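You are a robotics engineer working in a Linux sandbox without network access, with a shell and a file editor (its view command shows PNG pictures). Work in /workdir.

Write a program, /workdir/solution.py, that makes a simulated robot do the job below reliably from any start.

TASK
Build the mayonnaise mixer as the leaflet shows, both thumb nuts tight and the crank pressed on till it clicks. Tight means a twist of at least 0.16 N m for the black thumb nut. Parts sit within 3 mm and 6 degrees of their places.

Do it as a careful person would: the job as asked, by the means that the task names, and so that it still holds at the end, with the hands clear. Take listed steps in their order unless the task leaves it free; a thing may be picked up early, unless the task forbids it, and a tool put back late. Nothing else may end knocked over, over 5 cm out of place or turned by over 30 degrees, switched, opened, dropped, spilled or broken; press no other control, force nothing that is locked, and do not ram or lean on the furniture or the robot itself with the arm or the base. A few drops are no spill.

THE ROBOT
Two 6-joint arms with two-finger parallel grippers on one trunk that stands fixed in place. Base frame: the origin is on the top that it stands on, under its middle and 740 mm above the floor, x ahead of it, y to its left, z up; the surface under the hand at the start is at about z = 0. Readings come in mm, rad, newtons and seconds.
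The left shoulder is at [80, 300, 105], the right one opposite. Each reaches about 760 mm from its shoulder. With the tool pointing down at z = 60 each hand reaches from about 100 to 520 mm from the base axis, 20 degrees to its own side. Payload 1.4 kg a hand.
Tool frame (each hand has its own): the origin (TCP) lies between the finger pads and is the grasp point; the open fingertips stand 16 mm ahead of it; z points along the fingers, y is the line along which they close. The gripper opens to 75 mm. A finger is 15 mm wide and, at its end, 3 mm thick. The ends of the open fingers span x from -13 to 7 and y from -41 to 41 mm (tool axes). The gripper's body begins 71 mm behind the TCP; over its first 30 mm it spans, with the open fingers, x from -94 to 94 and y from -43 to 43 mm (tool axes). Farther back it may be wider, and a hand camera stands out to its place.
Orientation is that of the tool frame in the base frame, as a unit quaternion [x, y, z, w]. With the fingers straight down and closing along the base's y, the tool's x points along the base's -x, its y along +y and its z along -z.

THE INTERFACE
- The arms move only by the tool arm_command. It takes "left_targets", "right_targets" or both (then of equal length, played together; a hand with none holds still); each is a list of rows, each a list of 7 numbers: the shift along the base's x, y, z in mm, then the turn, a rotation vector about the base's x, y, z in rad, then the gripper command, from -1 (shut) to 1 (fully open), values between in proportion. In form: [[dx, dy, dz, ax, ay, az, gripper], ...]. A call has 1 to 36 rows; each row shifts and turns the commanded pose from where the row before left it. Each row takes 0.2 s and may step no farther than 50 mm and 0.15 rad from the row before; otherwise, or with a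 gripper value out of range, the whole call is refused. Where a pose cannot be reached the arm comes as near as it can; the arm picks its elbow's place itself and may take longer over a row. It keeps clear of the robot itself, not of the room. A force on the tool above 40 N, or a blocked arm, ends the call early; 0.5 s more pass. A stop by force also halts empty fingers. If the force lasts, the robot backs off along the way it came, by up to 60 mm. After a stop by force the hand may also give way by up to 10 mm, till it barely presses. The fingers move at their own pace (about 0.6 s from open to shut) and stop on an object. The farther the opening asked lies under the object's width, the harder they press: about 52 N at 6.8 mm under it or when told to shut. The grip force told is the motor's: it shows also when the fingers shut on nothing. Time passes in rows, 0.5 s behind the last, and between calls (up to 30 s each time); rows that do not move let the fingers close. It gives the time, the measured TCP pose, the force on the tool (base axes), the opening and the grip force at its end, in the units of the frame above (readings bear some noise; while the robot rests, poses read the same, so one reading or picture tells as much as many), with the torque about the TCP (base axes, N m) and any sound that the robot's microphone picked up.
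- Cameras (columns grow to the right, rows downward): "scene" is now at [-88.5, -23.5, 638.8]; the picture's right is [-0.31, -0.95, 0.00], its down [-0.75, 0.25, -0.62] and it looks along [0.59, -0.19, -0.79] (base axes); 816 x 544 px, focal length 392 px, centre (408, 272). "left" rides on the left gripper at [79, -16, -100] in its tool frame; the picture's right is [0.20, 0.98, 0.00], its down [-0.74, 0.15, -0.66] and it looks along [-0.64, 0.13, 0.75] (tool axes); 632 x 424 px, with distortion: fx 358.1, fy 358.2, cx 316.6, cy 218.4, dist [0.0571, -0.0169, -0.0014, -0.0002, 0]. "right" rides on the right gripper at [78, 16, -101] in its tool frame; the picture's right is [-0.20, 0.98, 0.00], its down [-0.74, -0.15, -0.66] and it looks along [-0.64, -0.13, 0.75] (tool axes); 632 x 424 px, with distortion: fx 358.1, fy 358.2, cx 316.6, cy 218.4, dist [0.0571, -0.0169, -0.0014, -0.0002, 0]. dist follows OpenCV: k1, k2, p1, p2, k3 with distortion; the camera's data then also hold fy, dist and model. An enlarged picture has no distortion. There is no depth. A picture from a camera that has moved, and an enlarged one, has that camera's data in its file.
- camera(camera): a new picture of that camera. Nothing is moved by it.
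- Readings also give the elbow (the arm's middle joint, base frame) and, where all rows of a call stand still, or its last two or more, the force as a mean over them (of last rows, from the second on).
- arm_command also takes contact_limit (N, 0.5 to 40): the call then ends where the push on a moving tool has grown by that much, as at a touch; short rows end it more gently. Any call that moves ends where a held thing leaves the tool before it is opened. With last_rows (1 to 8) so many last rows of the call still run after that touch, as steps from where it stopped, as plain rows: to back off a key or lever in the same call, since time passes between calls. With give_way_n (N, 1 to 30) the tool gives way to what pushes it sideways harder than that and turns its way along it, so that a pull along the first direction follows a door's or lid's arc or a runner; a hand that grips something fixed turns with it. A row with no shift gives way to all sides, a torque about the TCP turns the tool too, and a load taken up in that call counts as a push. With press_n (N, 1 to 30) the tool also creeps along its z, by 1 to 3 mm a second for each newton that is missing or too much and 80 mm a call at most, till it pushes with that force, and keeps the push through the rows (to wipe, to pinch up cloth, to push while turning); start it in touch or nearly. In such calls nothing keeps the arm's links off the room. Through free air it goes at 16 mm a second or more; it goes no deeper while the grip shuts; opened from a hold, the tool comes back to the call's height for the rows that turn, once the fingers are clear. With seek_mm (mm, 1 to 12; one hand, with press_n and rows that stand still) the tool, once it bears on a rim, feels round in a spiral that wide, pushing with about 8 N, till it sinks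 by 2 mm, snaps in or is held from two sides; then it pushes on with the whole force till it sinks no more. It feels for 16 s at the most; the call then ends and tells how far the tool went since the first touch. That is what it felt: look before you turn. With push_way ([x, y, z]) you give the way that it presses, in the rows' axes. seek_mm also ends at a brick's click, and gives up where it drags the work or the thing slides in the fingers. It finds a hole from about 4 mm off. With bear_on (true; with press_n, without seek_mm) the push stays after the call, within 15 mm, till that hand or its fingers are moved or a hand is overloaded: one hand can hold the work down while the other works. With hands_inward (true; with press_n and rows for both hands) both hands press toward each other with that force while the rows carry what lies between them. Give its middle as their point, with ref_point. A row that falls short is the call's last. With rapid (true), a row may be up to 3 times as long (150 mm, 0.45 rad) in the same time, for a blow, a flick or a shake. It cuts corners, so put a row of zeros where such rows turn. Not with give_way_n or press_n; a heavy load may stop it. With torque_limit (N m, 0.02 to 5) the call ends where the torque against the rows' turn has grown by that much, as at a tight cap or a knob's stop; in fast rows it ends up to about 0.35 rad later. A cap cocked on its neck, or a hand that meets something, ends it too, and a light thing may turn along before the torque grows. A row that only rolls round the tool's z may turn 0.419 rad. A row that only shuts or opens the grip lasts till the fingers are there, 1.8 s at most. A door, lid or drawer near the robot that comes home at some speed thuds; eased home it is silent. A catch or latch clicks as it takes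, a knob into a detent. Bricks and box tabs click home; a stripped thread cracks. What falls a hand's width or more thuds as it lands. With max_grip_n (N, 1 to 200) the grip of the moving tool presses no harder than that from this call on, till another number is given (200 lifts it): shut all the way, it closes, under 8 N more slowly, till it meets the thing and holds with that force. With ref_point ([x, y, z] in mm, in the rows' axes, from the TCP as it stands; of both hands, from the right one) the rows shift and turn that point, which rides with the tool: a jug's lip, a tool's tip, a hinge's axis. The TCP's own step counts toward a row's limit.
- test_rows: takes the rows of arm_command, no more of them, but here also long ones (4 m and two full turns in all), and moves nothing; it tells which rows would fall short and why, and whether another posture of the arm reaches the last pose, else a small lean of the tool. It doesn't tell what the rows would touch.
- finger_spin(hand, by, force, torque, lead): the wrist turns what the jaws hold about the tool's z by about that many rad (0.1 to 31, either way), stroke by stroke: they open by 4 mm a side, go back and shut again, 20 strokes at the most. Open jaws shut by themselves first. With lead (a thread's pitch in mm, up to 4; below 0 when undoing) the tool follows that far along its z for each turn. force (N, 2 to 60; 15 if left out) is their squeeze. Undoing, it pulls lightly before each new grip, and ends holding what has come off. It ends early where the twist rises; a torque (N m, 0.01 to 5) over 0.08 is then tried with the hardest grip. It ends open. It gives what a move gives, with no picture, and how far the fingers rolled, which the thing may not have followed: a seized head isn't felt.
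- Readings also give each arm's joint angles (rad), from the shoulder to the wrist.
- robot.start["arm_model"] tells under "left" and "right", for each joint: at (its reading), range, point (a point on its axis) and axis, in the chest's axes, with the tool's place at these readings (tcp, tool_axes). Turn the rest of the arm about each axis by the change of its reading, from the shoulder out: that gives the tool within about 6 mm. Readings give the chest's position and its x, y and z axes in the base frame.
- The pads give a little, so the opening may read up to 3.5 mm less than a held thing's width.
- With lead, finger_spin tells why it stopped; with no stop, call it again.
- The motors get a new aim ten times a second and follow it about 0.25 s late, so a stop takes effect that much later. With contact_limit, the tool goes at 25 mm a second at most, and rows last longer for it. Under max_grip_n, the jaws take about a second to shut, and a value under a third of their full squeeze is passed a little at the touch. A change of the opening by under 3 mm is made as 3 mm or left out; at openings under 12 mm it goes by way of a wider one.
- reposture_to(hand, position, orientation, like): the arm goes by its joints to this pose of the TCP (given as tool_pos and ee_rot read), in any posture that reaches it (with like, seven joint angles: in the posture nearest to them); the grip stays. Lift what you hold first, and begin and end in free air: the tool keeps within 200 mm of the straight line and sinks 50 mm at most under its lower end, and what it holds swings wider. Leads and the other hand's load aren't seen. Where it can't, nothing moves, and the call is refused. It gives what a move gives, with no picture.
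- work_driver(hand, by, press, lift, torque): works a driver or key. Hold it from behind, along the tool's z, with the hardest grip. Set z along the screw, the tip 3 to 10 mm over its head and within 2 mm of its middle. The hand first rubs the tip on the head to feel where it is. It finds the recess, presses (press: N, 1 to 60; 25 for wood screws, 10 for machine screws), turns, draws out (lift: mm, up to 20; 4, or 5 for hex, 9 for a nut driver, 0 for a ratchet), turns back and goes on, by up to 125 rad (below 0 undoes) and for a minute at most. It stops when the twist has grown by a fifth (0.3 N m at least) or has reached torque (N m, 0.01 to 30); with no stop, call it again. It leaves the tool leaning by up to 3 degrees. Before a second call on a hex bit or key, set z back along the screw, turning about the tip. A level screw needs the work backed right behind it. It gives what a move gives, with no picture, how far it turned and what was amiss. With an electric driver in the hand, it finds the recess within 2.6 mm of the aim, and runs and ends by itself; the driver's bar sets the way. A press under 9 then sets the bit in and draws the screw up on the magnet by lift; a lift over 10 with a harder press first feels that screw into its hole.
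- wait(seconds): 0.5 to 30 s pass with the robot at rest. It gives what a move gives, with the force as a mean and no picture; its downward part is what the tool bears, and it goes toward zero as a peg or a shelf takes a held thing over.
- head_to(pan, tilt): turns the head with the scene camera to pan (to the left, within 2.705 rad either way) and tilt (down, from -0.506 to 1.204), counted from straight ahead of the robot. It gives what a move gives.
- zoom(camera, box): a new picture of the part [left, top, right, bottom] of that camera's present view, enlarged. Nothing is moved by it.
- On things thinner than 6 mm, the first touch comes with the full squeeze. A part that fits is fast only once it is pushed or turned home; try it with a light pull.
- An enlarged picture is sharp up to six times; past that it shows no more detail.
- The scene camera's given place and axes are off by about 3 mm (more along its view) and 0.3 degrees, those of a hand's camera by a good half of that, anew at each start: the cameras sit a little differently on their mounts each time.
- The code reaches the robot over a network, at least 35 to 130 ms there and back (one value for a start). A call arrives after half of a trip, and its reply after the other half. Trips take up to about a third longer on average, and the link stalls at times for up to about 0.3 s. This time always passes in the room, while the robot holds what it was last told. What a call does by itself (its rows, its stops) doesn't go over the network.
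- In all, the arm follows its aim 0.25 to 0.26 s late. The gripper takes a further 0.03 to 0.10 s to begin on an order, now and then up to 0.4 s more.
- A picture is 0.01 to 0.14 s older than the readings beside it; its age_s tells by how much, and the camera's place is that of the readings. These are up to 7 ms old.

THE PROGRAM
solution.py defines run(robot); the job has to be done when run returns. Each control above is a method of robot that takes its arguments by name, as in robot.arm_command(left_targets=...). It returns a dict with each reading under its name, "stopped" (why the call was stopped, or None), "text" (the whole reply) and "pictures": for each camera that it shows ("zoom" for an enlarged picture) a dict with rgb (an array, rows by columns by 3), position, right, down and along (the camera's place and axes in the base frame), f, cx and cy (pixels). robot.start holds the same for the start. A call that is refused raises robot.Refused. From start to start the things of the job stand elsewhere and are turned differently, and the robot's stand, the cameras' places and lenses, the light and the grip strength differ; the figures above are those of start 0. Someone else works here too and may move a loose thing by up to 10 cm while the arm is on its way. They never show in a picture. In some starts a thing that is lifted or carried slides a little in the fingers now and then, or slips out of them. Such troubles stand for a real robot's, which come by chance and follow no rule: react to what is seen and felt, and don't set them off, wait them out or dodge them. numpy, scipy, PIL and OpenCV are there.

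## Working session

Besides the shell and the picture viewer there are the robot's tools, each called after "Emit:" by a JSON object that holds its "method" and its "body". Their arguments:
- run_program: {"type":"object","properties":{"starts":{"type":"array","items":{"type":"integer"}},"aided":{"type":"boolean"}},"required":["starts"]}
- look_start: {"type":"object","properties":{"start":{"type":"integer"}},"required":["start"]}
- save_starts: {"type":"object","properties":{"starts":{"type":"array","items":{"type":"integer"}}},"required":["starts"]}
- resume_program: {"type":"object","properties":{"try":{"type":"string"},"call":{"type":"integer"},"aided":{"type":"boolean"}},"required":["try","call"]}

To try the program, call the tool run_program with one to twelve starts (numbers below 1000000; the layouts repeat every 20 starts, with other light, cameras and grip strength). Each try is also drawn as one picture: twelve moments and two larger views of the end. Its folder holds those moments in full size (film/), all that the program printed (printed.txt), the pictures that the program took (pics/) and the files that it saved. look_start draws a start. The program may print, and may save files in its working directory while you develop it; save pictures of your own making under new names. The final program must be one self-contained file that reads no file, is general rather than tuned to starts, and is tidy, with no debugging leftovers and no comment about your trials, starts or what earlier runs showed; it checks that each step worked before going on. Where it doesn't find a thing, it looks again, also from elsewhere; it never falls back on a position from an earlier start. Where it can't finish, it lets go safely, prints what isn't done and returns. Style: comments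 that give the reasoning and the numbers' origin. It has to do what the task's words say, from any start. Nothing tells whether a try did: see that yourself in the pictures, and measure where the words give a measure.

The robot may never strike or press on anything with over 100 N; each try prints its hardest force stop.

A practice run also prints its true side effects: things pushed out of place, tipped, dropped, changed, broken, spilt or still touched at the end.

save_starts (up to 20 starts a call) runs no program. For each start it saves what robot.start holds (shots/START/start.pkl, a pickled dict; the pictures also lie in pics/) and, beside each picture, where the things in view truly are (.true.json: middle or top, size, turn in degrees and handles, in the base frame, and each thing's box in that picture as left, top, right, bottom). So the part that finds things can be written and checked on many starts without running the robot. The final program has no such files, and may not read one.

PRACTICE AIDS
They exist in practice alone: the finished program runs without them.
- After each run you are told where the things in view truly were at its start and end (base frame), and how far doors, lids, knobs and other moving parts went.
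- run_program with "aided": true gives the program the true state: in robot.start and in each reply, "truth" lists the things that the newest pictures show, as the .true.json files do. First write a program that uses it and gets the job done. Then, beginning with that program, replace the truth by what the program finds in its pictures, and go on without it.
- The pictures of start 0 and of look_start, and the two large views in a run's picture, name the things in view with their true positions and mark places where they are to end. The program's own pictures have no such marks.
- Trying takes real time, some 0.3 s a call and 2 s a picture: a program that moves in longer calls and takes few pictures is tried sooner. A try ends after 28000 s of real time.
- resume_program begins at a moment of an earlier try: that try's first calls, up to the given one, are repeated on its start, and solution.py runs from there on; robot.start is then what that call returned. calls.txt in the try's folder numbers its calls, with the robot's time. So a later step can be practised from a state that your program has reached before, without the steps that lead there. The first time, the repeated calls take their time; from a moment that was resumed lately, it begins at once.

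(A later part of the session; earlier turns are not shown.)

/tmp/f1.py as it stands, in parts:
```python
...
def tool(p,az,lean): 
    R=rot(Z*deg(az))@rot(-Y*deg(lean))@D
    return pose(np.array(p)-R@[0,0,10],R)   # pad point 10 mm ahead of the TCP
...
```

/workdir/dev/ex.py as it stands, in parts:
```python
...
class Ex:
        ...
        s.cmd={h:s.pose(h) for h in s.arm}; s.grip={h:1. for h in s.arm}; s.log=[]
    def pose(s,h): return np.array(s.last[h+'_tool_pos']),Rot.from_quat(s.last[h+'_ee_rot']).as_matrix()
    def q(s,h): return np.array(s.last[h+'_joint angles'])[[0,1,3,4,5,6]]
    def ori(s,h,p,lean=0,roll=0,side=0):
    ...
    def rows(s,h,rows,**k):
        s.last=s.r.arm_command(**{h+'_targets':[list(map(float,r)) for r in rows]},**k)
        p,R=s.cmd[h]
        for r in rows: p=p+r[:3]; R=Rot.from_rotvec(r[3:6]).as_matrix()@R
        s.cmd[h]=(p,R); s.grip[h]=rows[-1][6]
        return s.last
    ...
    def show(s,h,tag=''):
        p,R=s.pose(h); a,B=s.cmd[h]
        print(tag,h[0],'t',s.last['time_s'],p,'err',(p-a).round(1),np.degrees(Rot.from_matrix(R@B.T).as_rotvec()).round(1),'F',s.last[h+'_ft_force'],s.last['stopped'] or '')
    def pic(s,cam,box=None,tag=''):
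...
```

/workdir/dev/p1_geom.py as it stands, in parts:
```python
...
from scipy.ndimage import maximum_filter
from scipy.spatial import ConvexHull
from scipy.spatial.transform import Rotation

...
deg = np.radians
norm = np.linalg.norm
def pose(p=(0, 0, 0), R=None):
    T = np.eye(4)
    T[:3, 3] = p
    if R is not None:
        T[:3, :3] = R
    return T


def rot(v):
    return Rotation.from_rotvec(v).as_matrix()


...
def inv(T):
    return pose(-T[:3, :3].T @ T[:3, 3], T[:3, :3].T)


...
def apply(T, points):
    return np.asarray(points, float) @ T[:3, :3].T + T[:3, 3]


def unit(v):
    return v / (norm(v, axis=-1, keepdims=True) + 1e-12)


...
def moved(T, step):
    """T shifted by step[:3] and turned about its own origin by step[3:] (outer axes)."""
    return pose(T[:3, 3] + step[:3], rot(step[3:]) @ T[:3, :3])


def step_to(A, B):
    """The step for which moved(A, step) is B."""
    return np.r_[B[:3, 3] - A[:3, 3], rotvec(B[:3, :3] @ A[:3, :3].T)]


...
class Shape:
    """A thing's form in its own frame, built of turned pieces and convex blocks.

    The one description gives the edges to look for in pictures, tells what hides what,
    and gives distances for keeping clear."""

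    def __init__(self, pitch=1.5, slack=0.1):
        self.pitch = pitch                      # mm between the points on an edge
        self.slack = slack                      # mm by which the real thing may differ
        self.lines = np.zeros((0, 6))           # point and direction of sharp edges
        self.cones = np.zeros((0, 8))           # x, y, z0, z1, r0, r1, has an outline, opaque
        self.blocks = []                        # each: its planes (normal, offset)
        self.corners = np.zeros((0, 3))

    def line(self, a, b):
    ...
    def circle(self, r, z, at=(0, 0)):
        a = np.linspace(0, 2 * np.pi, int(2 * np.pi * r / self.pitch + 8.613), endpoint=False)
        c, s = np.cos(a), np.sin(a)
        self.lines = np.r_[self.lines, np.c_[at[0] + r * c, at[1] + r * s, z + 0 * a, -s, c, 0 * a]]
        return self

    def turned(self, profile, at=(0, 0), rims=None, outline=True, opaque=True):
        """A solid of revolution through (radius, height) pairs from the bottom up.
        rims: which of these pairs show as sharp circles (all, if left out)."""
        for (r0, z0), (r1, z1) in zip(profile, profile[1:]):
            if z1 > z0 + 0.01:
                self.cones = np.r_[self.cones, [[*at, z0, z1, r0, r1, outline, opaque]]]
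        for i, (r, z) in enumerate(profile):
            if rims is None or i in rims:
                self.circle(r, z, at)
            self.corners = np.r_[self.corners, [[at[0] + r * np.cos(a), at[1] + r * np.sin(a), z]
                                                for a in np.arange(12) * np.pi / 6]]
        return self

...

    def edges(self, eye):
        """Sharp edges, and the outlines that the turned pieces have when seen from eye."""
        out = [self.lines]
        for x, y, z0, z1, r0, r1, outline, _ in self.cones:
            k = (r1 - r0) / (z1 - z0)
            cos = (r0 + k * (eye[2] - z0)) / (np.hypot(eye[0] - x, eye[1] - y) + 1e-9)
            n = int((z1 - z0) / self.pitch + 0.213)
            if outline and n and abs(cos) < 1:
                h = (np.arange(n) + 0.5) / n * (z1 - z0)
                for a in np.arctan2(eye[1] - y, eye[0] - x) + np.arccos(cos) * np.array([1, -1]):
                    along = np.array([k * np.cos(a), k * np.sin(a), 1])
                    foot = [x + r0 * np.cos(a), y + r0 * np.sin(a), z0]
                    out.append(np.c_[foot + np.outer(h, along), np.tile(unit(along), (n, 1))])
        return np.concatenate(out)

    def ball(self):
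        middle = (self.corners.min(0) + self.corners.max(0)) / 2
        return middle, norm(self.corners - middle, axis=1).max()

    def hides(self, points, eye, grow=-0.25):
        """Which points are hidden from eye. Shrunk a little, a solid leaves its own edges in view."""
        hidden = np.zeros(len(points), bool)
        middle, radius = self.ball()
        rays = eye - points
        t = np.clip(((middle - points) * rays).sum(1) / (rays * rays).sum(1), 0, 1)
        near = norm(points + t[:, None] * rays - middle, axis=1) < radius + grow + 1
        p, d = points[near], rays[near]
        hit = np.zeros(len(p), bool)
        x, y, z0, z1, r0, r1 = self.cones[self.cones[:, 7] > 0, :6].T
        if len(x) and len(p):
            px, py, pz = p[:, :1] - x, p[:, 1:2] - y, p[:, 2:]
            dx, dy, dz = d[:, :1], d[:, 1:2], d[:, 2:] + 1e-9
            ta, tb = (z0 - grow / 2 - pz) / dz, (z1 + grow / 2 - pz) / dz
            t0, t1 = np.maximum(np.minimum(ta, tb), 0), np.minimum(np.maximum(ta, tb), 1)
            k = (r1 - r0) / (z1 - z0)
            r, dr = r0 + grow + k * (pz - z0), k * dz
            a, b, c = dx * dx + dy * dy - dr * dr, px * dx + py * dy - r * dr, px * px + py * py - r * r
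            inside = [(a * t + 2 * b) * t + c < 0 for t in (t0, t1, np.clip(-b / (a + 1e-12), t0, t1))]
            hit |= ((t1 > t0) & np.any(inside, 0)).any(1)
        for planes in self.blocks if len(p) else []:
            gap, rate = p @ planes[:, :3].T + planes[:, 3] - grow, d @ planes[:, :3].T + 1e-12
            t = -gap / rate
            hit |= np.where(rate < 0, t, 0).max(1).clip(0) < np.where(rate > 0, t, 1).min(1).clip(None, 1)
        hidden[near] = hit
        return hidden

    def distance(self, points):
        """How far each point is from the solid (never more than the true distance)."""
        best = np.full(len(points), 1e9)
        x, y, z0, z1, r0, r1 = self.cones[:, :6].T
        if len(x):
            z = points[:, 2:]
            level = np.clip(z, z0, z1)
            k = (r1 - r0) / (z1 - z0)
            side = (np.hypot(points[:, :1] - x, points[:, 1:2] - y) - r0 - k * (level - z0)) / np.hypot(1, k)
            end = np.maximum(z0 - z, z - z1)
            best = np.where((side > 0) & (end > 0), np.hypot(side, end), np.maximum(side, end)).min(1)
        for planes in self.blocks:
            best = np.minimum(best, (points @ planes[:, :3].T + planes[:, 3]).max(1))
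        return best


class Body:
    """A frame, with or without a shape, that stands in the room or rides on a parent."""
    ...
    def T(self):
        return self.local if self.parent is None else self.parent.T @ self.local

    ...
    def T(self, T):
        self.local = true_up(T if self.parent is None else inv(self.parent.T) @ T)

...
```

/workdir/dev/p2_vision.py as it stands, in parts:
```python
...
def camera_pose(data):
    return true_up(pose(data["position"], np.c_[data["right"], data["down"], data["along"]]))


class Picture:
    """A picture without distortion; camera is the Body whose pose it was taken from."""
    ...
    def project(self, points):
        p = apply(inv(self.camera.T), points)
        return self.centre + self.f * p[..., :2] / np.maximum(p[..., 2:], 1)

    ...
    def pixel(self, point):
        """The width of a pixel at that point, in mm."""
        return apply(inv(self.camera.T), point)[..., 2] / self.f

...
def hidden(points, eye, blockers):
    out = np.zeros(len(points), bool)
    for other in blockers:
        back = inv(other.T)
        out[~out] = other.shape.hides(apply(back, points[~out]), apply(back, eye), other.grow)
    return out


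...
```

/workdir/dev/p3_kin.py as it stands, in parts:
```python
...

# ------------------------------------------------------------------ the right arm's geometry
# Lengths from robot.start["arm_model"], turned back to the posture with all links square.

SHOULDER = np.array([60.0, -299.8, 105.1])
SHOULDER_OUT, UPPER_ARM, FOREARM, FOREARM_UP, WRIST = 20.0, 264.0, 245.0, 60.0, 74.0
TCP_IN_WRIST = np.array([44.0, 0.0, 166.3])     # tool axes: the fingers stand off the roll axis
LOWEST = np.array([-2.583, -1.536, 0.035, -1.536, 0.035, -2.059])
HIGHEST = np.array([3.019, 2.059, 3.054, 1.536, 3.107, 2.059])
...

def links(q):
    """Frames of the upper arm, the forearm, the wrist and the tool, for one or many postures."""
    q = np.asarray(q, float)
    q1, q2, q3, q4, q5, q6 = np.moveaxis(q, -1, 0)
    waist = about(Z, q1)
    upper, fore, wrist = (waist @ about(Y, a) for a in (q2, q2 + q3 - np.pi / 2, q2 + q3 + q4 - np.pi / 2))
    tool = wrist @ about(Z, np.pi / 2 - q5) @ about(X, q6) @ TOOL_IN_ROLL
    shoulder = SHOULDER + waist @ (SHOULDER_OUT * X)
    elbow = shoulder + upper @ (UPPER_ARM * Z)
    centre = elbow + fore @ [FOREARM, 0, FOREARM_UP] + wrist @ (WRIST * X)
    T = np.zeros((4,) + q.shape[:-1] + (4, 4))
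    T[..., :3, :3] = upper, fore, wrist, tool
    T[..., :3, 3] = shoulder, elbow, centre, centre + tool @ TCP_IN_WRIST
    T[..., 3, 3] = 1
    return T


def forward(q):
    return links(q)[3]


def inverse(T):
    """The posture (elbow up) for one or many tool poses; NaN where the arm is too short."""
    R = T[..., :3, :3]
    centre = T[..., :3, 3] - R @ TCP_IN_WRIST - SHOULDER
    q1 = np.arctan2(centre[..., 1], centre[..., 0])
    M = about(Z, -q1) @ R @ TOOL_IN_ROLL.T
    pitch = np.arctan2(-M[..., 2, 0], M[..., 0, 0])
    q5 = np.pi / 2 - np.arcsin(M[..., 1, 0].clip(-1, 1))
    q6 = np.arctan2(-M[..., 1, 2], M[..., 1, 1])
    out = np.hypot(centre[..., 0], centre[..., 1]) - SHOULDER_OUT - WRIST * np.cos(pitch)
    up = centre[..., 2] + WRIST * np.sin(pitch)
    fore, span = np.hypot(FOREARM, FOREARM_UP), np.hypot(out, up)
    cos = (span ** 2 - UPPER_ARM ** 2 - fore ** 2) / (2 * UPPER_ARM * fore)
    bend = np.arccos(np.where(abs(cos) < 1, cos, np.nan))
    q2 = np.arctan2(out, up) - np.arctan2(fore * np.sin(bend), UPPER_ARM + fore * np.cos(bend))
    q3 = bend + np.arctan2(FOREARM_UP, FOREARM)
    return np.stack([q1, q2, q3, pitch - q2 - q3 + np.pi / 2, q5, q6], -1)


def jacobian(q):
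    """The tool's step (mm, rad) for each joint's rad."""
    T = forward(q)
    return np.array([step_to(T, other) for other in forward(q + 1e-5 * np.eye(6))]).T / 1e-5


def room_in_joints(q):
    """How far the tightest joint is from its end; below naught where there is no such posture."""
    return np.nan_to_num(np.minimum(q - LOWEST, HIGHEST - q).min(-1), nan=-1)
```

```bash
cd /workdir/dev; python - <<'E'
s=open('p1_geom.py').read()
s=s.replace('''    """A thing's form in its own frame, built of turned pieces and convex blocks.
''','''    """A thing's form in its own frame, built of turned pieces, convex blocks and balls.
''')
s=s.replace('''        self.cones = np.zeros((0, 8))           # x, y, z0, z1, r0, r1, has an outline, opaque
        self.blocks = []                        # each: its planes (normal, offset)
        self.corners = np.zeros((0, 3))
''','''        self.cones = np.zeros((0, 8))           # x, y, z0, z1, r0, r1, has an outline, bore
        self.blocks = []                        # each: its planes (normal, offset)
        self.balls = np.zeros((0, 4))           # centre and radius
        self.skin = np.zeros((0, 3))            # points on the surface, its corners among them
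''')
a=s.index('    def turned('); b=s.index('    def edges(')
s=s[:a]+'''    def turned(self, profile, at=(0, 0), rims=None, outline=True, bore=0):
        """A solid of revolution through (radius, height) pairs from the bottom up.
        rims: which of these pairs show as sharp circles (all, if left out).
        With a bore it is a thin or clear wall, which hides nothing."""
        around = np.arange(16) * np.pi / 8
        for (r0, z0), (r1, z1) in zip(profile, profile[1:]):
            if z1 > z0:
                self.cones = np.r_[self.cones, [[*at, z0, z1, r0, r1, outline, bore]]]
                for r, z in np.linspace((r0, z0), (r1, z1), int((z1 - z0) / 25) + 2):
                    a = around[::1 if r > 15 else 2 if r > 5 else 4]
                    self.skin = np.r_[self.skin, np.c_[at[0] + r * np.cos(a), at[1] + r * np.sin(a), z + 0 * a]]
        for i, (r, z) in enumerate(profile):
            if rims is None or i in rims:
                self.circle(r, z, at)
        return self

    def box(self, xs, ys, zs, edges=True):
        corners = np.array(list(itertools.product(xs, ys, zs)), float)
        for i, j in itertools.combinations(range(8), 2):
            if i ^ j in (1, 2, 4):
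                self.skin = np.r_[self.skin, np.linspace(*corners[[i, j]], int(norm(corners[i] - corners[j]) / 15) + 2)]
                if edges:
                    self.line(corners[i], corners[j])
        self.blocks.append(np.c_[np.r_[-np.eye(3), np.eye(3)], np.r_[corners[0], -corners[7]]])
        return self

    def slab(self, x, y, height):
        """A plate with rounded edges, whose outline lies about 1 mm inside its corners."""
        self.path(*[(i * (x - 1), j * (y - 1), height - 1) for i, j in ((1, 1), (1, -1), (-1, -1), (-1, 1), (1, 1))])
        return self.box((1 - x, x - 1), (1 - y, y - 1), (0, height - 1), False).box(
            (3 - x, x - 3), (3 - y, y - 3), (0, height), False)

    def beads(self, balls):
        self.balls = np.r_[self.balls, balls]
        self.skin = np.r_[self.skin, *[balls[:, :3] + balls[:, 3:] * way for way in (-1, 1)]]
        return self

'''+s[b:]
s=s.replace('''        middle = (self.corners.min(0) + self.corners.max(0)) / 2
        return middle, norm(self.corners - middle, axis=1).max()
''','''        middle = (self.skin.min(0) + self.skin.max(0)) / 2
        return middle, norm(self.skin - middle, axis=1).max()
''')
s=s.replace("self.cones[self.cones[:, 7] > 0, :6].T","self.cones[self.cones[:, 7] == 0, :6].T")
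s=s.replace('''        hidden[near] = hit
''','''        # A camera isn't hidden by its own housing.
        balls = self.balls[norm(self.balls[:, :3] - eye, axis=1) > self.balls[:, 3] + 20]
        if len(balls) and len(p):
            to, way = balls[:, :3] - eye, -unit(d)
            t = (way @ to.T).clip(0, norm(d, axis=1)[:, None])
            hit |= ((to * to).sum(1) - 2 * t * (way @ to.T) + t * t < (balls[:, 3] + grow) ** 2).any(1)
        hidden[near] = hit
''')
s=s.replace('''        x, y, z0, z1, r0, r1 = self.cones[:, :6].T
        if len(x):
            z = points[:, 2:]
            level = np.clip(z, z0, z1)
            k = (r1 - r0) / (z1 - z0)
            side = (np.hypot(points[:, :1] - x, points[:, 1:2] - y) - r0 - k * (level - z0)) / np.hypot(1, k)
''','''        x, y, z0, z1, r0, r1, _, bore = self.cones.T
        if len(x):
            z, r = points[:, 2:], np.hypot(points[:, :1] - x, points[:, 1:2] - y)
            k = (r1 - r0) / (z1 - z0)
            side = (r - r0 - k * (np.clip(z, z0, z1) - z0)) / np.hypot(1, k)
            side = np.where(bore > 0, np.maximum(side, bore - r), side)
''')
s=s.replace('''            best = np.minimum(best, (points @ planes[:, :3].T + planes[:, 3]).max(1))
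''','''            gaps = points @ planes[:, :3].T + planes[:, 3]
            best = np.minimum(best, norm(gaps.clip(0), axis=1) + gaps.max(1).clip(None, 0))
        if len(self.balls):
            best = np.minimum(best, (cdist(points, self.balls[:, :3]) - self.balls[:, 3]).min(1))
''')
s=s.replace("from scipy.spatial import ConvexHull\n","from scipy.spatial.distance import cdist\n").replace("turned pieces, convex blocks and balls","turned pieces, blocks and balls")
s=s.replace('''"""How far each point is from the solid (never more than the true distance)."""''','''"""How far each point is from the solid; below naught inside it."""''')
open('p1_geom.py','w').write(s)

s=open('p3_kin.py').read()
s=s.replace("the right arm's geometry","an arm's geometry")
s=s.replace("SHOULDER = np.array([60.0, -299.8, 105.1])",'SHOULDERS = {"left": np.array([60.0, 300.0, 105.0]), "right": np.array([60.0, -300.0, 105.0])}')
s=s.replace("def links(q):","def links(q, base):").replace("shoulder = SHOULDER + waist","shoulder = base + waist")
s=s.replace('''def forward(q):
    return links(q)[3]


''','')
s=s.replace("def inverse(T):","def inverse(T, base):").replace("R @ TCP_IN_WRIST - SHOULDER","R @ TCP_IN_WRIST - base")
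s=s.replace('''    T = forward(q)
    return np.array([step_to(T, other) for other in forward(q + 1e-5 * np.eye(6))]).T / 1e-5''','''    T, *others = links(q + 1e-5 * np.eye(7, 6, -1), np.zeros(3))[3]
    return np.array([step_to(T, other) for other in others]).T / 1e-5''')
s+='''

# ------------------------------------------------------------------ an arm's bulk
# Measured in the scene camera's pictures of the arm; tool axes unless told otherwise.

TIP = 16.0                                      # the fingertips stand this far ahead of the TCP
# Along a finger, from its tip back: z, the x of its slanted edge, and its thickness.
FINGER = np.array([(TIP, -6, 2.8), (-12, -30, 7), (-38, -53, 18), (-56, -95, 26), (-80, -95, 26)])
FINGER_EDGE = 6.3                               # the x of its straight edge, which faces the camera


def finger_balls():
    """Balls that fill the finger on the +y side, with its pad at y = 0."""
    balls = []
    for z in (14.6, 11.5, 8, 4, -1, -7, -14, -23, -34, -48, -66):
        back, thick = (np.interp(-z, -FINGER[:, 0], FINGER[:, k]) for k in (1, 2))
        r = thick / 2
        balls += [(x, r, z, r) for x in np.linspace(back + r, FINGER_EDGE - r, 4 if z > 10 else 5)]
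    return np.array(balls)


def finger_outline(side):
    """The outline of a finger as its hand's camera sees it."""
    points = [(6.6, 25.8, -56.4), (6.8, 7.1, -11.5), (6.1, 2.8, 15.8), (6.1, 0, 15.8), (-5.9, 0, 15.8),
              (-30, 0.75, -12.3), (-53, 2.4, -38.3)]
    shape = Shape(slack=0.05).path(*np.array(points) * [1, side, 1])
    shape.skin = np.array(points)
    return shape


FINGER_BALLS = finger_balls()
# All but the fingers are given 4 mm more than they measure, since nothing aims them.
BALLS_ON_LINKS = (
    np.array([(0, 0, z, 48) for z in (90, 150, 210, 264)], float),
    np.array([(30, 0, 55, 55)] + [(x, 0, 60, 42) for x in (85, 135, 185)], float),
    np.array([(-74, 0, 0, 48), (-35, 0, 25, 42), (0, 0, 38, 42), (0, 0, 0, 38)], float),
    np.array([(x, y, -80, 21) for x in (-82, -56, -30, -5) for y in (-28, 0, 28)]
             + [(-44, 0, -108, 36), (-44, 0, -138, 36), (-84, 0, -108, 24)], float))


def hand_balls(opening, camera):
    """The gripper's balls at that opening, with the camera on its stalk."""
    finger = FINGER_BALLS + [0, opening / 2, 0, 0]
    housing = camera[:3, 3] - 19 * camera[:3, 2]
    stalk = np.c_[np.linspace((0, 0, -120), housing, 7)[:-1], np.full(6, 11)]
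    return np.r_[finger, finger * [1, -1, 1, 1], BALLS_ON_LINKS[3], stalk, [[*housing, 25]]]
'''
open('p3_kin.py','w').write(s)
E
cat > p4_parts.py <<'E'
from p3_kin import *  #DEV


# ------------------------------------------------------------------ the kit
# Sizes were measured by laying these shapes over enlarged pictures of the parts. Each frame has
# z up from the part's underside as built in, and x along the stand toward the crank's end.

POSTS, JAR_AT, BEARINGS, AXLE, BOSS = (-95, 95), (-20, 0), (-39, -1), (48, 0), (-20, -38)
BOARD_TOP, FOOT_TOP, POST_TOP, ROD_TOP = 12, 12, 128, 176
BOARD_HALF = np.array([158, 339])


def stand_shape():
    shape = Shape().turned([(58.3, FOOT_TOP), (58.3, 22.5)], JAR_AT, rims=[1], bore=53).circle(54.3, 22.5, JAR_AT)
    for x in POSTS:
        shape.turned([(8, FOOT_TOP), (8, POST_TOP), (3, POST_TOP), (3, ROD_TOP - 1), (2, ROD_TOP)], (x, 0), [0, 1, 4])
    return shape


def rack_shape():
    """What is fixed on the board, in the board's frame: two cups, two sleeves and the strap's rests."""
    shape = Shape(slack=0.3)
    for at, outer, inner, top in (((-95, 295), 19.8, 15.7, 47), ((-95, 215), 19.8, 15.7, 47),
                                  ((115, -225), 8.7, 4.7, 30), ((115, -300), 8.7, 4.7, 30)):
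        shape.turned([(outer, BOARD_TOP), (outer, top)], at, rims=[1]).circle(inner, top, at)
    for y in (-60, 80):
        shape.box((22, 58), (y - 3, y + 3), (BOARD_TOP, 20), False)
    return shape


def room_shape():
    """The table, the two walls, and room for the cloths and tins beside the board; board's frame."""
    return (Shape(slack=1).box((-450, 400), (-600, 900), (-50, 0), False)
            .box((390, 440), (-600, 900), (0, 800), False).box((-900, 400), (-640, -585), (0, 800), False)
            .box((-180, 300), (365, 650), (0, 55), False).box((-70, 90), (-585, -405), (0, 45), False))


def leaflet_shape():
    """An A3 sheet, x into it and z up along it, with the dark field of its view from above."""
    return Shape(4, 0.6).box((0, 8), (-210, 210), (0, 297), False).path(
        (0, 210, 0), (0, 210, 297), (0, -210, 297), (0, -210, 0), (0, 210, 0))


def gear_shape(teeth, tip, root, height):
    shape = Shape()
    for k in range(teeth):
        shape.path(*[(r * np.cos(2 * np.pi * (k + at) / teeth), r * np.sin(2 * np.pi * (k + at) / teeth), height)
                     for r, at in ((root, -0.3), (tip, -0.16), (tip, 0.16), (root, 0.3), (root, 0.7))])
    return shape.turned([((tip + root) / 2, 0), ((tip + root) / 2, height)], rims=[], outline=False)


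def bridge_shape():
    shape = Shape().box((-107, 107), (-26, 26), (0, 8))
    for x in POSTS:
        shape.turned([(9, 8), (9, 28)], (x, 0)).circle(3.5, 28, (x, 0))
    for x in BEARINGS:
        shape.circle(18.8, 8, (x, 0)).circle(16.6, 8, (x, 0))
    shape.turned([(10, 8), (10, 11), (4, 11), (4, 22.5), (3, 23.5)], AXLE, rims=[0, 1, 2, 4])
    return shape.turned([(10, 0), (10, 22)], BOSS).circle(6.3, 22, BOSS)


def beater_shape():
    shape = Shape().turned([(3, 0), (3, 96), (13.5, 96), (16, 100), (16, 108), (18.5, 108), (18.5, 111),
                            (4, 111), (4, 126), (3, 127)], rims=[2, 3, 5, 6, 7, 9])
    # The wire loops take up room, but are too thin to be seen well or to hide anything.
    return shape.turned([(3, 0), (14, 10), (14, 62), (3, 76)], rims=[], outline=False, bore=0.1)


def strap_shape():
    shape = Shape().box((-107, 107), (-14, 14), (0, 6)).circle(7.9, 6, AXLE)
    for x in POSTS:
        shape.circle(3.7, 6, (x, 0))
    return shape


def crank_shape():
    return (Shape().turned([(11.7, 0), (11.7, 17)]).circle(5.3, 0).box((10, 47), (-6, 6), (0, 5.6))
            .turned([(4.9, 5.6), (8.8, 16.5), (8.9, 31.7), (4.6, 37)], KNOB, rims=[3]))


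KNOB = (41, 0)
ROUND = np.arange(24) * np.pi / 12              # headings of the hand about a round hold


class Kind:
    """What is alike in parts of one sort.

    holds: where the fingers can take it, as (x, y, the height that they must stay above, width,
    headings), the best first. tilts: in degrees, how it lies as laid out, and how it can lie after
    a fall. yaws: the turns about its own axis that look different. tint: its colour and some
    points inside the pieces that have it. guides: the heights above its seat at which it has
    to find a hole or a pin."""

    def __init__(self, shape, holds, guides, tilts=((0,), ()), yaws=(0,), tint=None, spins=True, leans=False):
        self.shape, self.holds, self.guides, self.tilts, self.yaws = shape, holds, guides, tilts, yaws
        self.tint, self.spins, self.leans = tint, spins, leans


def ring_of(radius, z):
    return np.c_[radius * np.cos(ROUND[::3]), radius * np.sin(ROUND[::3]), np.full(8, z)]


KINDS = {
    "jar": Kind(Shape().turned([(52, 0), (52, 105)], bore=48.6).circle(48.6, 105),
                [(50.3 * np.cos(a), 50.3 * np.sin(a), 84, 3.4, [a + np.pi / 2, a - np.pi / 2]) for a in ROUND],
                guides=[10.5]),
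    "bridge": Kind(bridge_shape(), [(*BOSS, 0, 20, ROUND), (*BOSS, 8, 20, ROUND)], guides=[48],
                   yaws=np.arange(72) * np.pi / 36, spins=False,
                   tint=("green", [(x, y, 8) for x in (-75, 25, 72) for y in (-18, 18)])),
    "beater": Kind(beater_shape(), [(0, 0, 111, 8, ROUND)], guides=[108, 12], tilts=((0,), (92,))),
    "small gear": Kind(gear_shape(26, 21.5, 17.3, 8).turned([(11, 8), (11, 15)]).circle(4.3, 15),
                       [(0, 0, 8, 22, ROUND), (0, 0, 0, 36, ROUND)], guides=[16], tilts=((0,), (180,)),
                       yaws=np.arange(3) * 2 * np.pi / 78, tint=("cream", ring_of(13, 8)), leans=True),
    "large gear": Kind(gear_shape(42, 32, 28.5, 8).turned([(10.7, 8), (10.7, 15), (7, 15), (7, 45), (5, 45),
                                                           (5, 57), (4, 58)], rims=[0, 1, 2, 3, 6]),
                       [(0, 0, 26, 14, ROUND)], guides=[12.5], tilts=((0,), (118,)),
                       yaws=np.arange(3) * 2 * np.pi / 126, tint=("brass", ring_of(22, 5))),
    "strap": Kind(strap_shape(), [(x, 0, floor, 28, [0, np.pi]) for floor in (-5, 0) for x in (0, -20, 20)],
                  guides=[41, 20], yaws=np.arange(72) * np.pi / 36, spins=False),
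    "nut": Kind(Shape().turned([(13.5, 0), (13.5, 16)]).circle(3.2, 16).circle(3.2, 0), [(0, 0, 0, 27, ROUND)],
                guides=[0], tilts=((0,), (90,)), tint=("black", ring_of(8, 8)), leans=True),
    "crank": Kind(crank_shape(), [(0, 0, 6.5, 23.4, ROUND), (*KNOB, 16, 17.8, ROUND)], guides=[13],
                  tilts=((89, -89), (0,)), yaws=np.arange(36) * np.pi / 18,
                  tint=("red", [(*KNOB, z) for z in (17, 22, 27, 32)])),
    "funnel": Kind(Shape().turned([(4.5, 0), (4.5, 20), (9, 20), (9, 39), (24, 59), (24, 73)],
                                  rims=[0, 2, 4, 5]).circle(20.4, 73),
                   [(0, 0, 57, 48, ROUND), (0, 0, 22, 18, ROUND)], guides=[20], tilts=((0,), (72, 180))),
    "pin": Kind(Shape().turned([(3.5, 0), (3.5, 61), (8, 61), (8, 74), (6, 76)], rims=[2, 3, 4]),
                [(0, 0, 59, 16, ROUND)], guides=[50], tilts=((0,), (86, 180)),
                tint=("red", [(0, 0, z) for z in (64, 68, 72)])),
}


class Part(Body):
    """A part of the mixer, and its seat: where the leaflet shows it, in the frame of what bears it."""

    def __init__(self, name, kind, bearer, seat):
        self.kind = KINDS[kind]
        super().__init__(name, self.kind.shape)
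        self.bearer, self.seat = bearer, pose(seat)
        self.known = self.done = False


def parts_in_order(stand):
    """The parts in the order of the leaflet's steps 2 to 11; step 1, the stand, is there already."""
    jar = Part("jar", "jar", stand, (*JAR_AT, FOOT_TOP))
    bridge = Part("bridge", "bridge", stand, (0, 0, POST_TOP))
    sides = ("left", "right")
    beaters = [Part(f"{side} beater", "beater", bridge, (x, 0, 8 - 108)) for side, x in zip(sides, BEARINGS)]
    gears = [Part(f"{side} small gear", "small gear", beater, (0, 0, 111)) for side, beater in zip(sides, beaters)]
    large = Part("large gear", "large gear", bridge, (*AXLE, 11))
    strap = Part("strap", "strap", stand, (0, 0, POST_TOP + 28))
    nuts = [Part(f"{side} thumb nut", "nut", stand, (x, 0, POST_TOP + 34)) for side, x in zip(sides, POSTS)]
    crank = Part("crank", "crank", large, (0, 0, 45))
    funnel = Part("funnel", "funnel", bridge, (*BOSS, 2))
    return [jar, bridge, *beaters, *gears, large, strap, *nuts, crank, funnel, Part("drip pin", "pin", funnel, (0, 0, 10))]
E
cat > p5_arm.py <<'E'
from p4_parts import *  #DEV


# ------------------------------------------------------------------ driving an arm

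# A moving joint trails its aim by this much (rad); it is added to the aim beforehand.
FRICTION = np.array([0.009, 0.017, 0.020, 0.022, 0.024, 0.018])
# N mm for each rad that a joint is held off its aim.
STIFFNESS = np.array([80, 80, 80, 10, 10, 10]) * 1000.0
FULL_OPENING = 75.0


class Upset(Exception):
    """A step didn't go as planned; the message says how."""


class Arm:
    """One arm. Postures are those that it truly has: the readings plus an offset, which its
    camera measures whenever it sees known things."""

    def __init__(self, robot, side):
        self.robot, self.side, self.base = robot, side, SHOULDERS[side]
        self.offset, self.bias, self.way = np.zeros(6), np.zeros(6), np.zeros(6)
        self.fixes = []                         # readings at which the offset was measured, and that offset
        self.tool = Body(side + " hand")
        self.bulk = Body(side + " arm", parent=self.tool, grow=1.0)
        self.held, self.asked = None, FULL_OPENING
        read = pose(robot.start[side + "_tool_pos"], Rotation.from_quat(robot.start[side + "_ee_rot"]).as_matrix())
        self.camera = Body(side + " camera", T=inv(read) @ camera_pose(robot.start["pictures"][side]), parent=self.tool)
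        self.take(robot.start)
        self.aim = self.read.copy()

    def forward(self, q):
        return links(q, self.base)[3]

    def inverse(self, T):
        return inverse(T, self.base)

    @property
    def q(self):
        return self.read + self.offset

    def take(self, reply):
        self.reply = reply
        self.read = np.delete(reply[self.side + "_joint angles"], 2)    # the third of the seven isn't a joint
        self.opening = reply[self.side + "_opening"]
        self.place_tool()

    def place_tool(self):
        self.tool.T = self.forward(self.q)
        balls = self.balls(self.q[None], self.opening)
        self.bulk.shape = Shape().beads(np.c_[apply(inv(self.tool.T), balls[0][0]), balls[1]])

    def balls(self, qs, opening):
        """The centres of the arm's balls for each posture, and their radii; the hand's come first."""
        frames = links(qs, self.base)
        sets = [(frames[3], hand_balls(opening, self.camera.local)), *zip(frames, BALLS_ON_LINKS[:3])]
        return (np.concatenate([b[:, :3] @ T[:, :3, :3].swapaxes(1, 2) + T[:, None, :3, 3] for T, b in sets], 1),
                np.concatenate([b[:, 3] for _, b in sets]))

    def learn_offset(self):
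        """Take the tool's pose, as a picture has just shown it, for true."""
        self.offset = self.inverse(self.tool.T) - self.read
        self.fixes.append((self.read, self.offset))
        self.place_tool()

    def expect_offset(self, q):
        """The offset changes with the posture, so use those measured in the most alike postures."""
        if self.fixes:
            reads, offsets = (np.array(column) for column in zip(*self.fixes))
            weights = 1 / (0.05 + norm(reads - q, axis=1)) ** 2
            self.offset = weights @ offsets / weights.sum()

    def strays(self):
        """How far (rad) the arm has gone since its camera last placed it."""
        return norm(self.read - self.fixes[-1][0]) if self.fixes else np.inf

    def send(self, aims, opening=None, **options):
        """Aim the joints at these angles, one set a row."""
        self.asked = self.asked if opening is None else min(opening, FULL_OPENING)
        # Rows that ask for more than a joint has would shift the robot's count of its aim.
        aims = [self.aim, *np.clip(aims, LOWEST + 0.01, HIGHEST - 0.01)]
        rows = []
        for a, b in zip(aims, aims[1:]):
            A, B = self.forward(np.array([a, b]))
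            step = step_to(A, B)
            n = int(max(norm(step[:3]) / 47, norm(step[3:]) / 0.145)) + 1      # a row may be 50 mm and 0.15 rad
            poses = self.forward(np.linspace(a, b, n + 1))
            rows += [[*step_to(A, B), 2 * self.asked / FULL_OPENING - 1] for A, B in zip(poses, poses[1:])]
        for i in range(0, len(rows), 36):
            self.take(self.robot.arm_command(**{self.side + "_targets": np.array(rows[i:i + 36]).tolist()}, **options))
            trace(self, rows[i:i + 36], aims[-1], options)  #DEV
            if self.reply["stopped"]:
                self.aim, self.way = self.read + self.bias, np.zeros(6)
                raise Upset(f"the {self.side} arm was stopped: {self.reply['stopped']}")
        self.aim = aims[-1]

    def follow(self, path, learn=0.5, force=None, **options):
        """Go through these postures, one a row, pushing with force (N) if given. learn is the share
        of the miss at the end that is put down to sag and allowed for from now on; it has to be
        naught when the hand touches anything."""
        at, aim, aims, moving = self.read, self.aim, [], np.zeros(6, bool)
        push = 0 if force is None else jacobian(self.q)[:3].T @ force / STIFFNESS
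        for want in np.asarray(path) - self.offset:
            moves = abs(want - at) > 0.0015     # a joint can't be set more finely; it keeps its aim
            self.way = np.where(moves, np.sign(want - at), self.way)
            aim = np.where(moves, want + self.bias + FRICTION * self.way, aim)
            at, moving = np.where(moves, want, at), moving | moves
            aims.append(aim + push)
        self.send(aims, **options)
        self.bias += learn * moving * (at - self.read).clip(-0.04, 0.04)

    def line(self, goal, pace=6.0):
        """The postures on the straight way to that tool pose, pace mm (or 0.6 times as many degrees) apart."""
        step = step_to(self.tool.T, goal)
        n = int(max(norm(step[:3]), 100 * norm(step[3:])) / pace) + 1
        path = self.inverse(np.array([moved(self.tool.T, step * (i + 1) / n) for i in range(n)]))
        if room_in_joints(path).min() < -0.02:
            raise Upset(f"the {self.side} arm can't go straight there")
        return path

    def shake(self):
        """A fading shake frees the joints from their friction; what they then miss their aim by is sag."""
        centre = self.read + self.bias
        swings = [centre + 1.5 * FRICTION * [1, -1, 1, 1, 1, 1] * (-0.88) ** i for i in range(16)]
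        self.send(swings + [centre])
        self.bias, self.way = self.aim - self.read, np.zeros(6)

    def relax(self, **options):
        """Aim where the arm is, so that it no longer pushes on anything."""
        self.way = np.zeros(6)
        self.send([self.read + self.bias], **options)

    def wrist_step(self, point, shift, yaw=None):
        """The turn of the wrist's joints that shifts this point sideways and, if asked, turns it about
        the upright. They have far less stick-slip than the three big joints."""
        J = jacobian(self.q)[:, 3:]
        moves = J[:3] + np.cross(J[3:].T, point - self.tool.T[:3, 3]).T
        A = np.r_[moves[:2], [J[5] * (0 if yaw is None else 100)], 15 * np.eye(3)]
        return np.r_[0, 0, 0, np.linalg.lstsq(A, np.r_[shift[:2], 100 * (yaw or 0), 0, 0, 0], rcond=None)[0]]
E
python -c "
from p5_arm import *
print(len(FINGER_BALLS),{k:(len(v.shape.skin),len(v.shape.lines)) for k,v in KINDS.items()})
q=np.array([-.3,.4,1.3,1.2,1.5,.2]); print(inverse(links(q,SHOULDERS['left'])[3],SHOULDERS['left']),jacobian(q).round(1))
D=np.diag([-1.,1,-1])
for sx in (305,255):
  for l in (20,30,40,45):
    R=rot(Z*deg(-90))@rot(-Y*deg(l))@D
    print(sx,l,[room_in_joints(inverse(pose(np.array(p)-R@[0,0,10],R),SHOULDERS['left'])).round(2) for p in((sx+120,-245,22),(sx+120,-245,70),(sx,-255,228),(sx,-255,170))])
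"
```

```text
53 {'jar': (96, 664), 'bridge': (172, 1573), 'beater': (180, 358), 'small gear': (48, 342), 'large gear': (88, 457), 'strap': (84, 753), 'nut': (16, 174), 'crank': (88, 319), 'funnel': (80, 385), 'pin': (48, 117)}
[-0.3  0.4  1.3  1.2  1.5  0.2] [[ 9.530e+01  2.720e+01 -2.051e+02 -2.318e+02 -4.420e+01  2.010e+01]
 [ 3.776e+02 -8.400e+00  6.340e+01  7.170e+01 -1.593e+02  3.880e+01]
 [ 0.000e+00 -3.689e+02 -2.661e+02 -1.540e+01 -1.990e+01  5.100e+00]
 [-0.000e+00  3.000e-01  3.000e-01  3.000e-01 -9.000e-01  2.000e-01]
 [ 0.000e+00  1.000e+00  1.000e+00  1.000e+00  3.000e-01 -0.000e+00]
 [ 1.000e+00 -0.000e+00 -0.000e+00 -0.000e+00 -2.000e-01 -1.000e+00]]
305 20 [np.float64(-1.0), np.float64(-1.0), np.float64(-1.0), np.float64(-1.0)]
305 30 [np.float64(-1.0), np.float64(-1.0), np.float64(-1.0), np.float64(-1.0)]
305 40 [np.float64(-1.0), np.float64(-1.0), np.float64(-1.0), np.float64(-1.0)]
305 45 [np.float64(-1.0), np.float64(-1.0), np.float64(-1.0), np.float64(-1.0)]
255 20 [np.float64(-1.0), np.float64(-1.0), np.float64(-1.0), np.float64(-1.0)]
255 30 [np.float64(-1.0), np.float64(-1.0), np.float64(-1.0), np.float64(-1.0)]
255 40 [np.float64(-1.0), np.float64(-1.0), np.float64(-1.0), np.float64(-1.0)]
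255 45 [np.float64(0.7), np.float64(0.33), np.float64(-1.0), np.float64(0.48)]
```

```bash
cd /workdir/dev; python - <<'E'
s=open('p5_arm.py').read()
s=s.replace("from p4_parts import *  #DEV","from p4_parts import *  #DEV\nfrom devlog import trace, record  #DEV")
open('p5_arm.py','w').write(s)
E
cat > devlog.py <<'E'
"""development only: logs"""
import pickle, os, time, numpy as np, cv2
ON=[True]; N=[0]; T0=time.time(); CALLS=[]
def trace(arm,rows,aim,options):
    r=arm.reply; s=arm.side
    CALLS.append(dict(t=r['time_s'],n=len(rows),aim=np.array(aim),read=arm.read.copy(),bias=arm.bias.copy(),F=r[s+'_ft_force'],M=r[s+'_torque'],opening=arm.opening,T=arm.tool.T,text=r['text'][:0],stopped=r['stopped']))
    extra=[l for l in r['text'].splitlines() if any(w in l.lower() for w in('sound','click','thud','crack','hear'))]
    if extra: print('   SOUND',extra)
def record(tag,pictures,bodies,blockers):
    if not ON[0]: return
    from dbg import overlay
    os.makedirs('looks',exist_ok=True); N[0]+=1
    data=dict(tag=tag,pictures=[dict(jpg=cv2.imencode('.jpg',p.rgb,[cv2.IMWRITE_JPEG_QUALITY,97])[1],f=p.f,centre=p.centre,T=p.camera.T,cam=p.camera.name) for p in pictures],
              bodies={b.name:b.T for b in bodies},arm=[(b.T,b.shape.balls) for b in blockers if b.name.endswith(' arm')])
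    pickle.dump(data,open('looks/%03d_%s.pkl'%(N[0],tag.replace(' ','_')),'wb'))
    return N[0]
def save(): pickle.dump(CALLS,open('calls.pkl','wb'))
E
cat > /workdir/solution.py <<'E'
import sys; sys.path.insert(0,'/workdir/dev')
from p5_arm import *
import pickle
np.set_printoptions(linewidth=200,suppress=True,precision=3)
def run(robot):
    arm=Arm(robot,'right')
    T=pose((0,0,0),rot(Z*-1.8))@pose((250,0,0),rot(-Y*.2)@np.diag([-1.,1,-1])); T[:3,3]+=[60,-300,160]
    q=arm.inverse(T)
    arm.follow(np.linspace(arm.q,q,9)[1:]); print(q-arm.q); arm.shake(); print(arm.bias,q-arm.q)
    whole=robot.camera(camera='scene'); P=whole['pictures']['scene']
    pic=Picture(P,Body('c',T=camera_pose(P)))
    pts=np.array([(x,y,z) for x in(110,580) for y in(-720,140) for z in(0,)]+[(x,y,150) for x in(230,560) for y in(-500,100)]+[(710,y,270) for y in(-470,-40)])
    uv=pic.project(pts); lo=np.maximum(uv.min(0),0); hi=np.minimum(uv.max(0),pic.size)
    zoom=min(6,pic.pixel(np.array([400,-260,20]))/.5); tile=pic.size/zoom; n=np.ceil((hi-lo)/(tile-2)).astype(int)
    tiles=[]
    for u in np.linspace(lo[0],hi[0]-tile[0],n[0]):
        for v in np.linspace(lo[1],hi[1]-tile[1],n[1]):
            Q=dict(robot.zoom(camera='scene',box=[float(x) for x in(u,v,u+tile[0],v+tile[1])])['pictures']['zoom']); tiles.append(Q)
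    print(zoom,n)
    pickle.dump(dict(whole=dict(P),tiles=tiles,truth=whole.get('truth'),read=arm.read,start={k:v for k,v in robot.start.items()}),open('survey.pkl','wb'))
E
df -h /workdir | tail -1
```

```text
/dev/vda        252G  1.7G   80G   3% /
```

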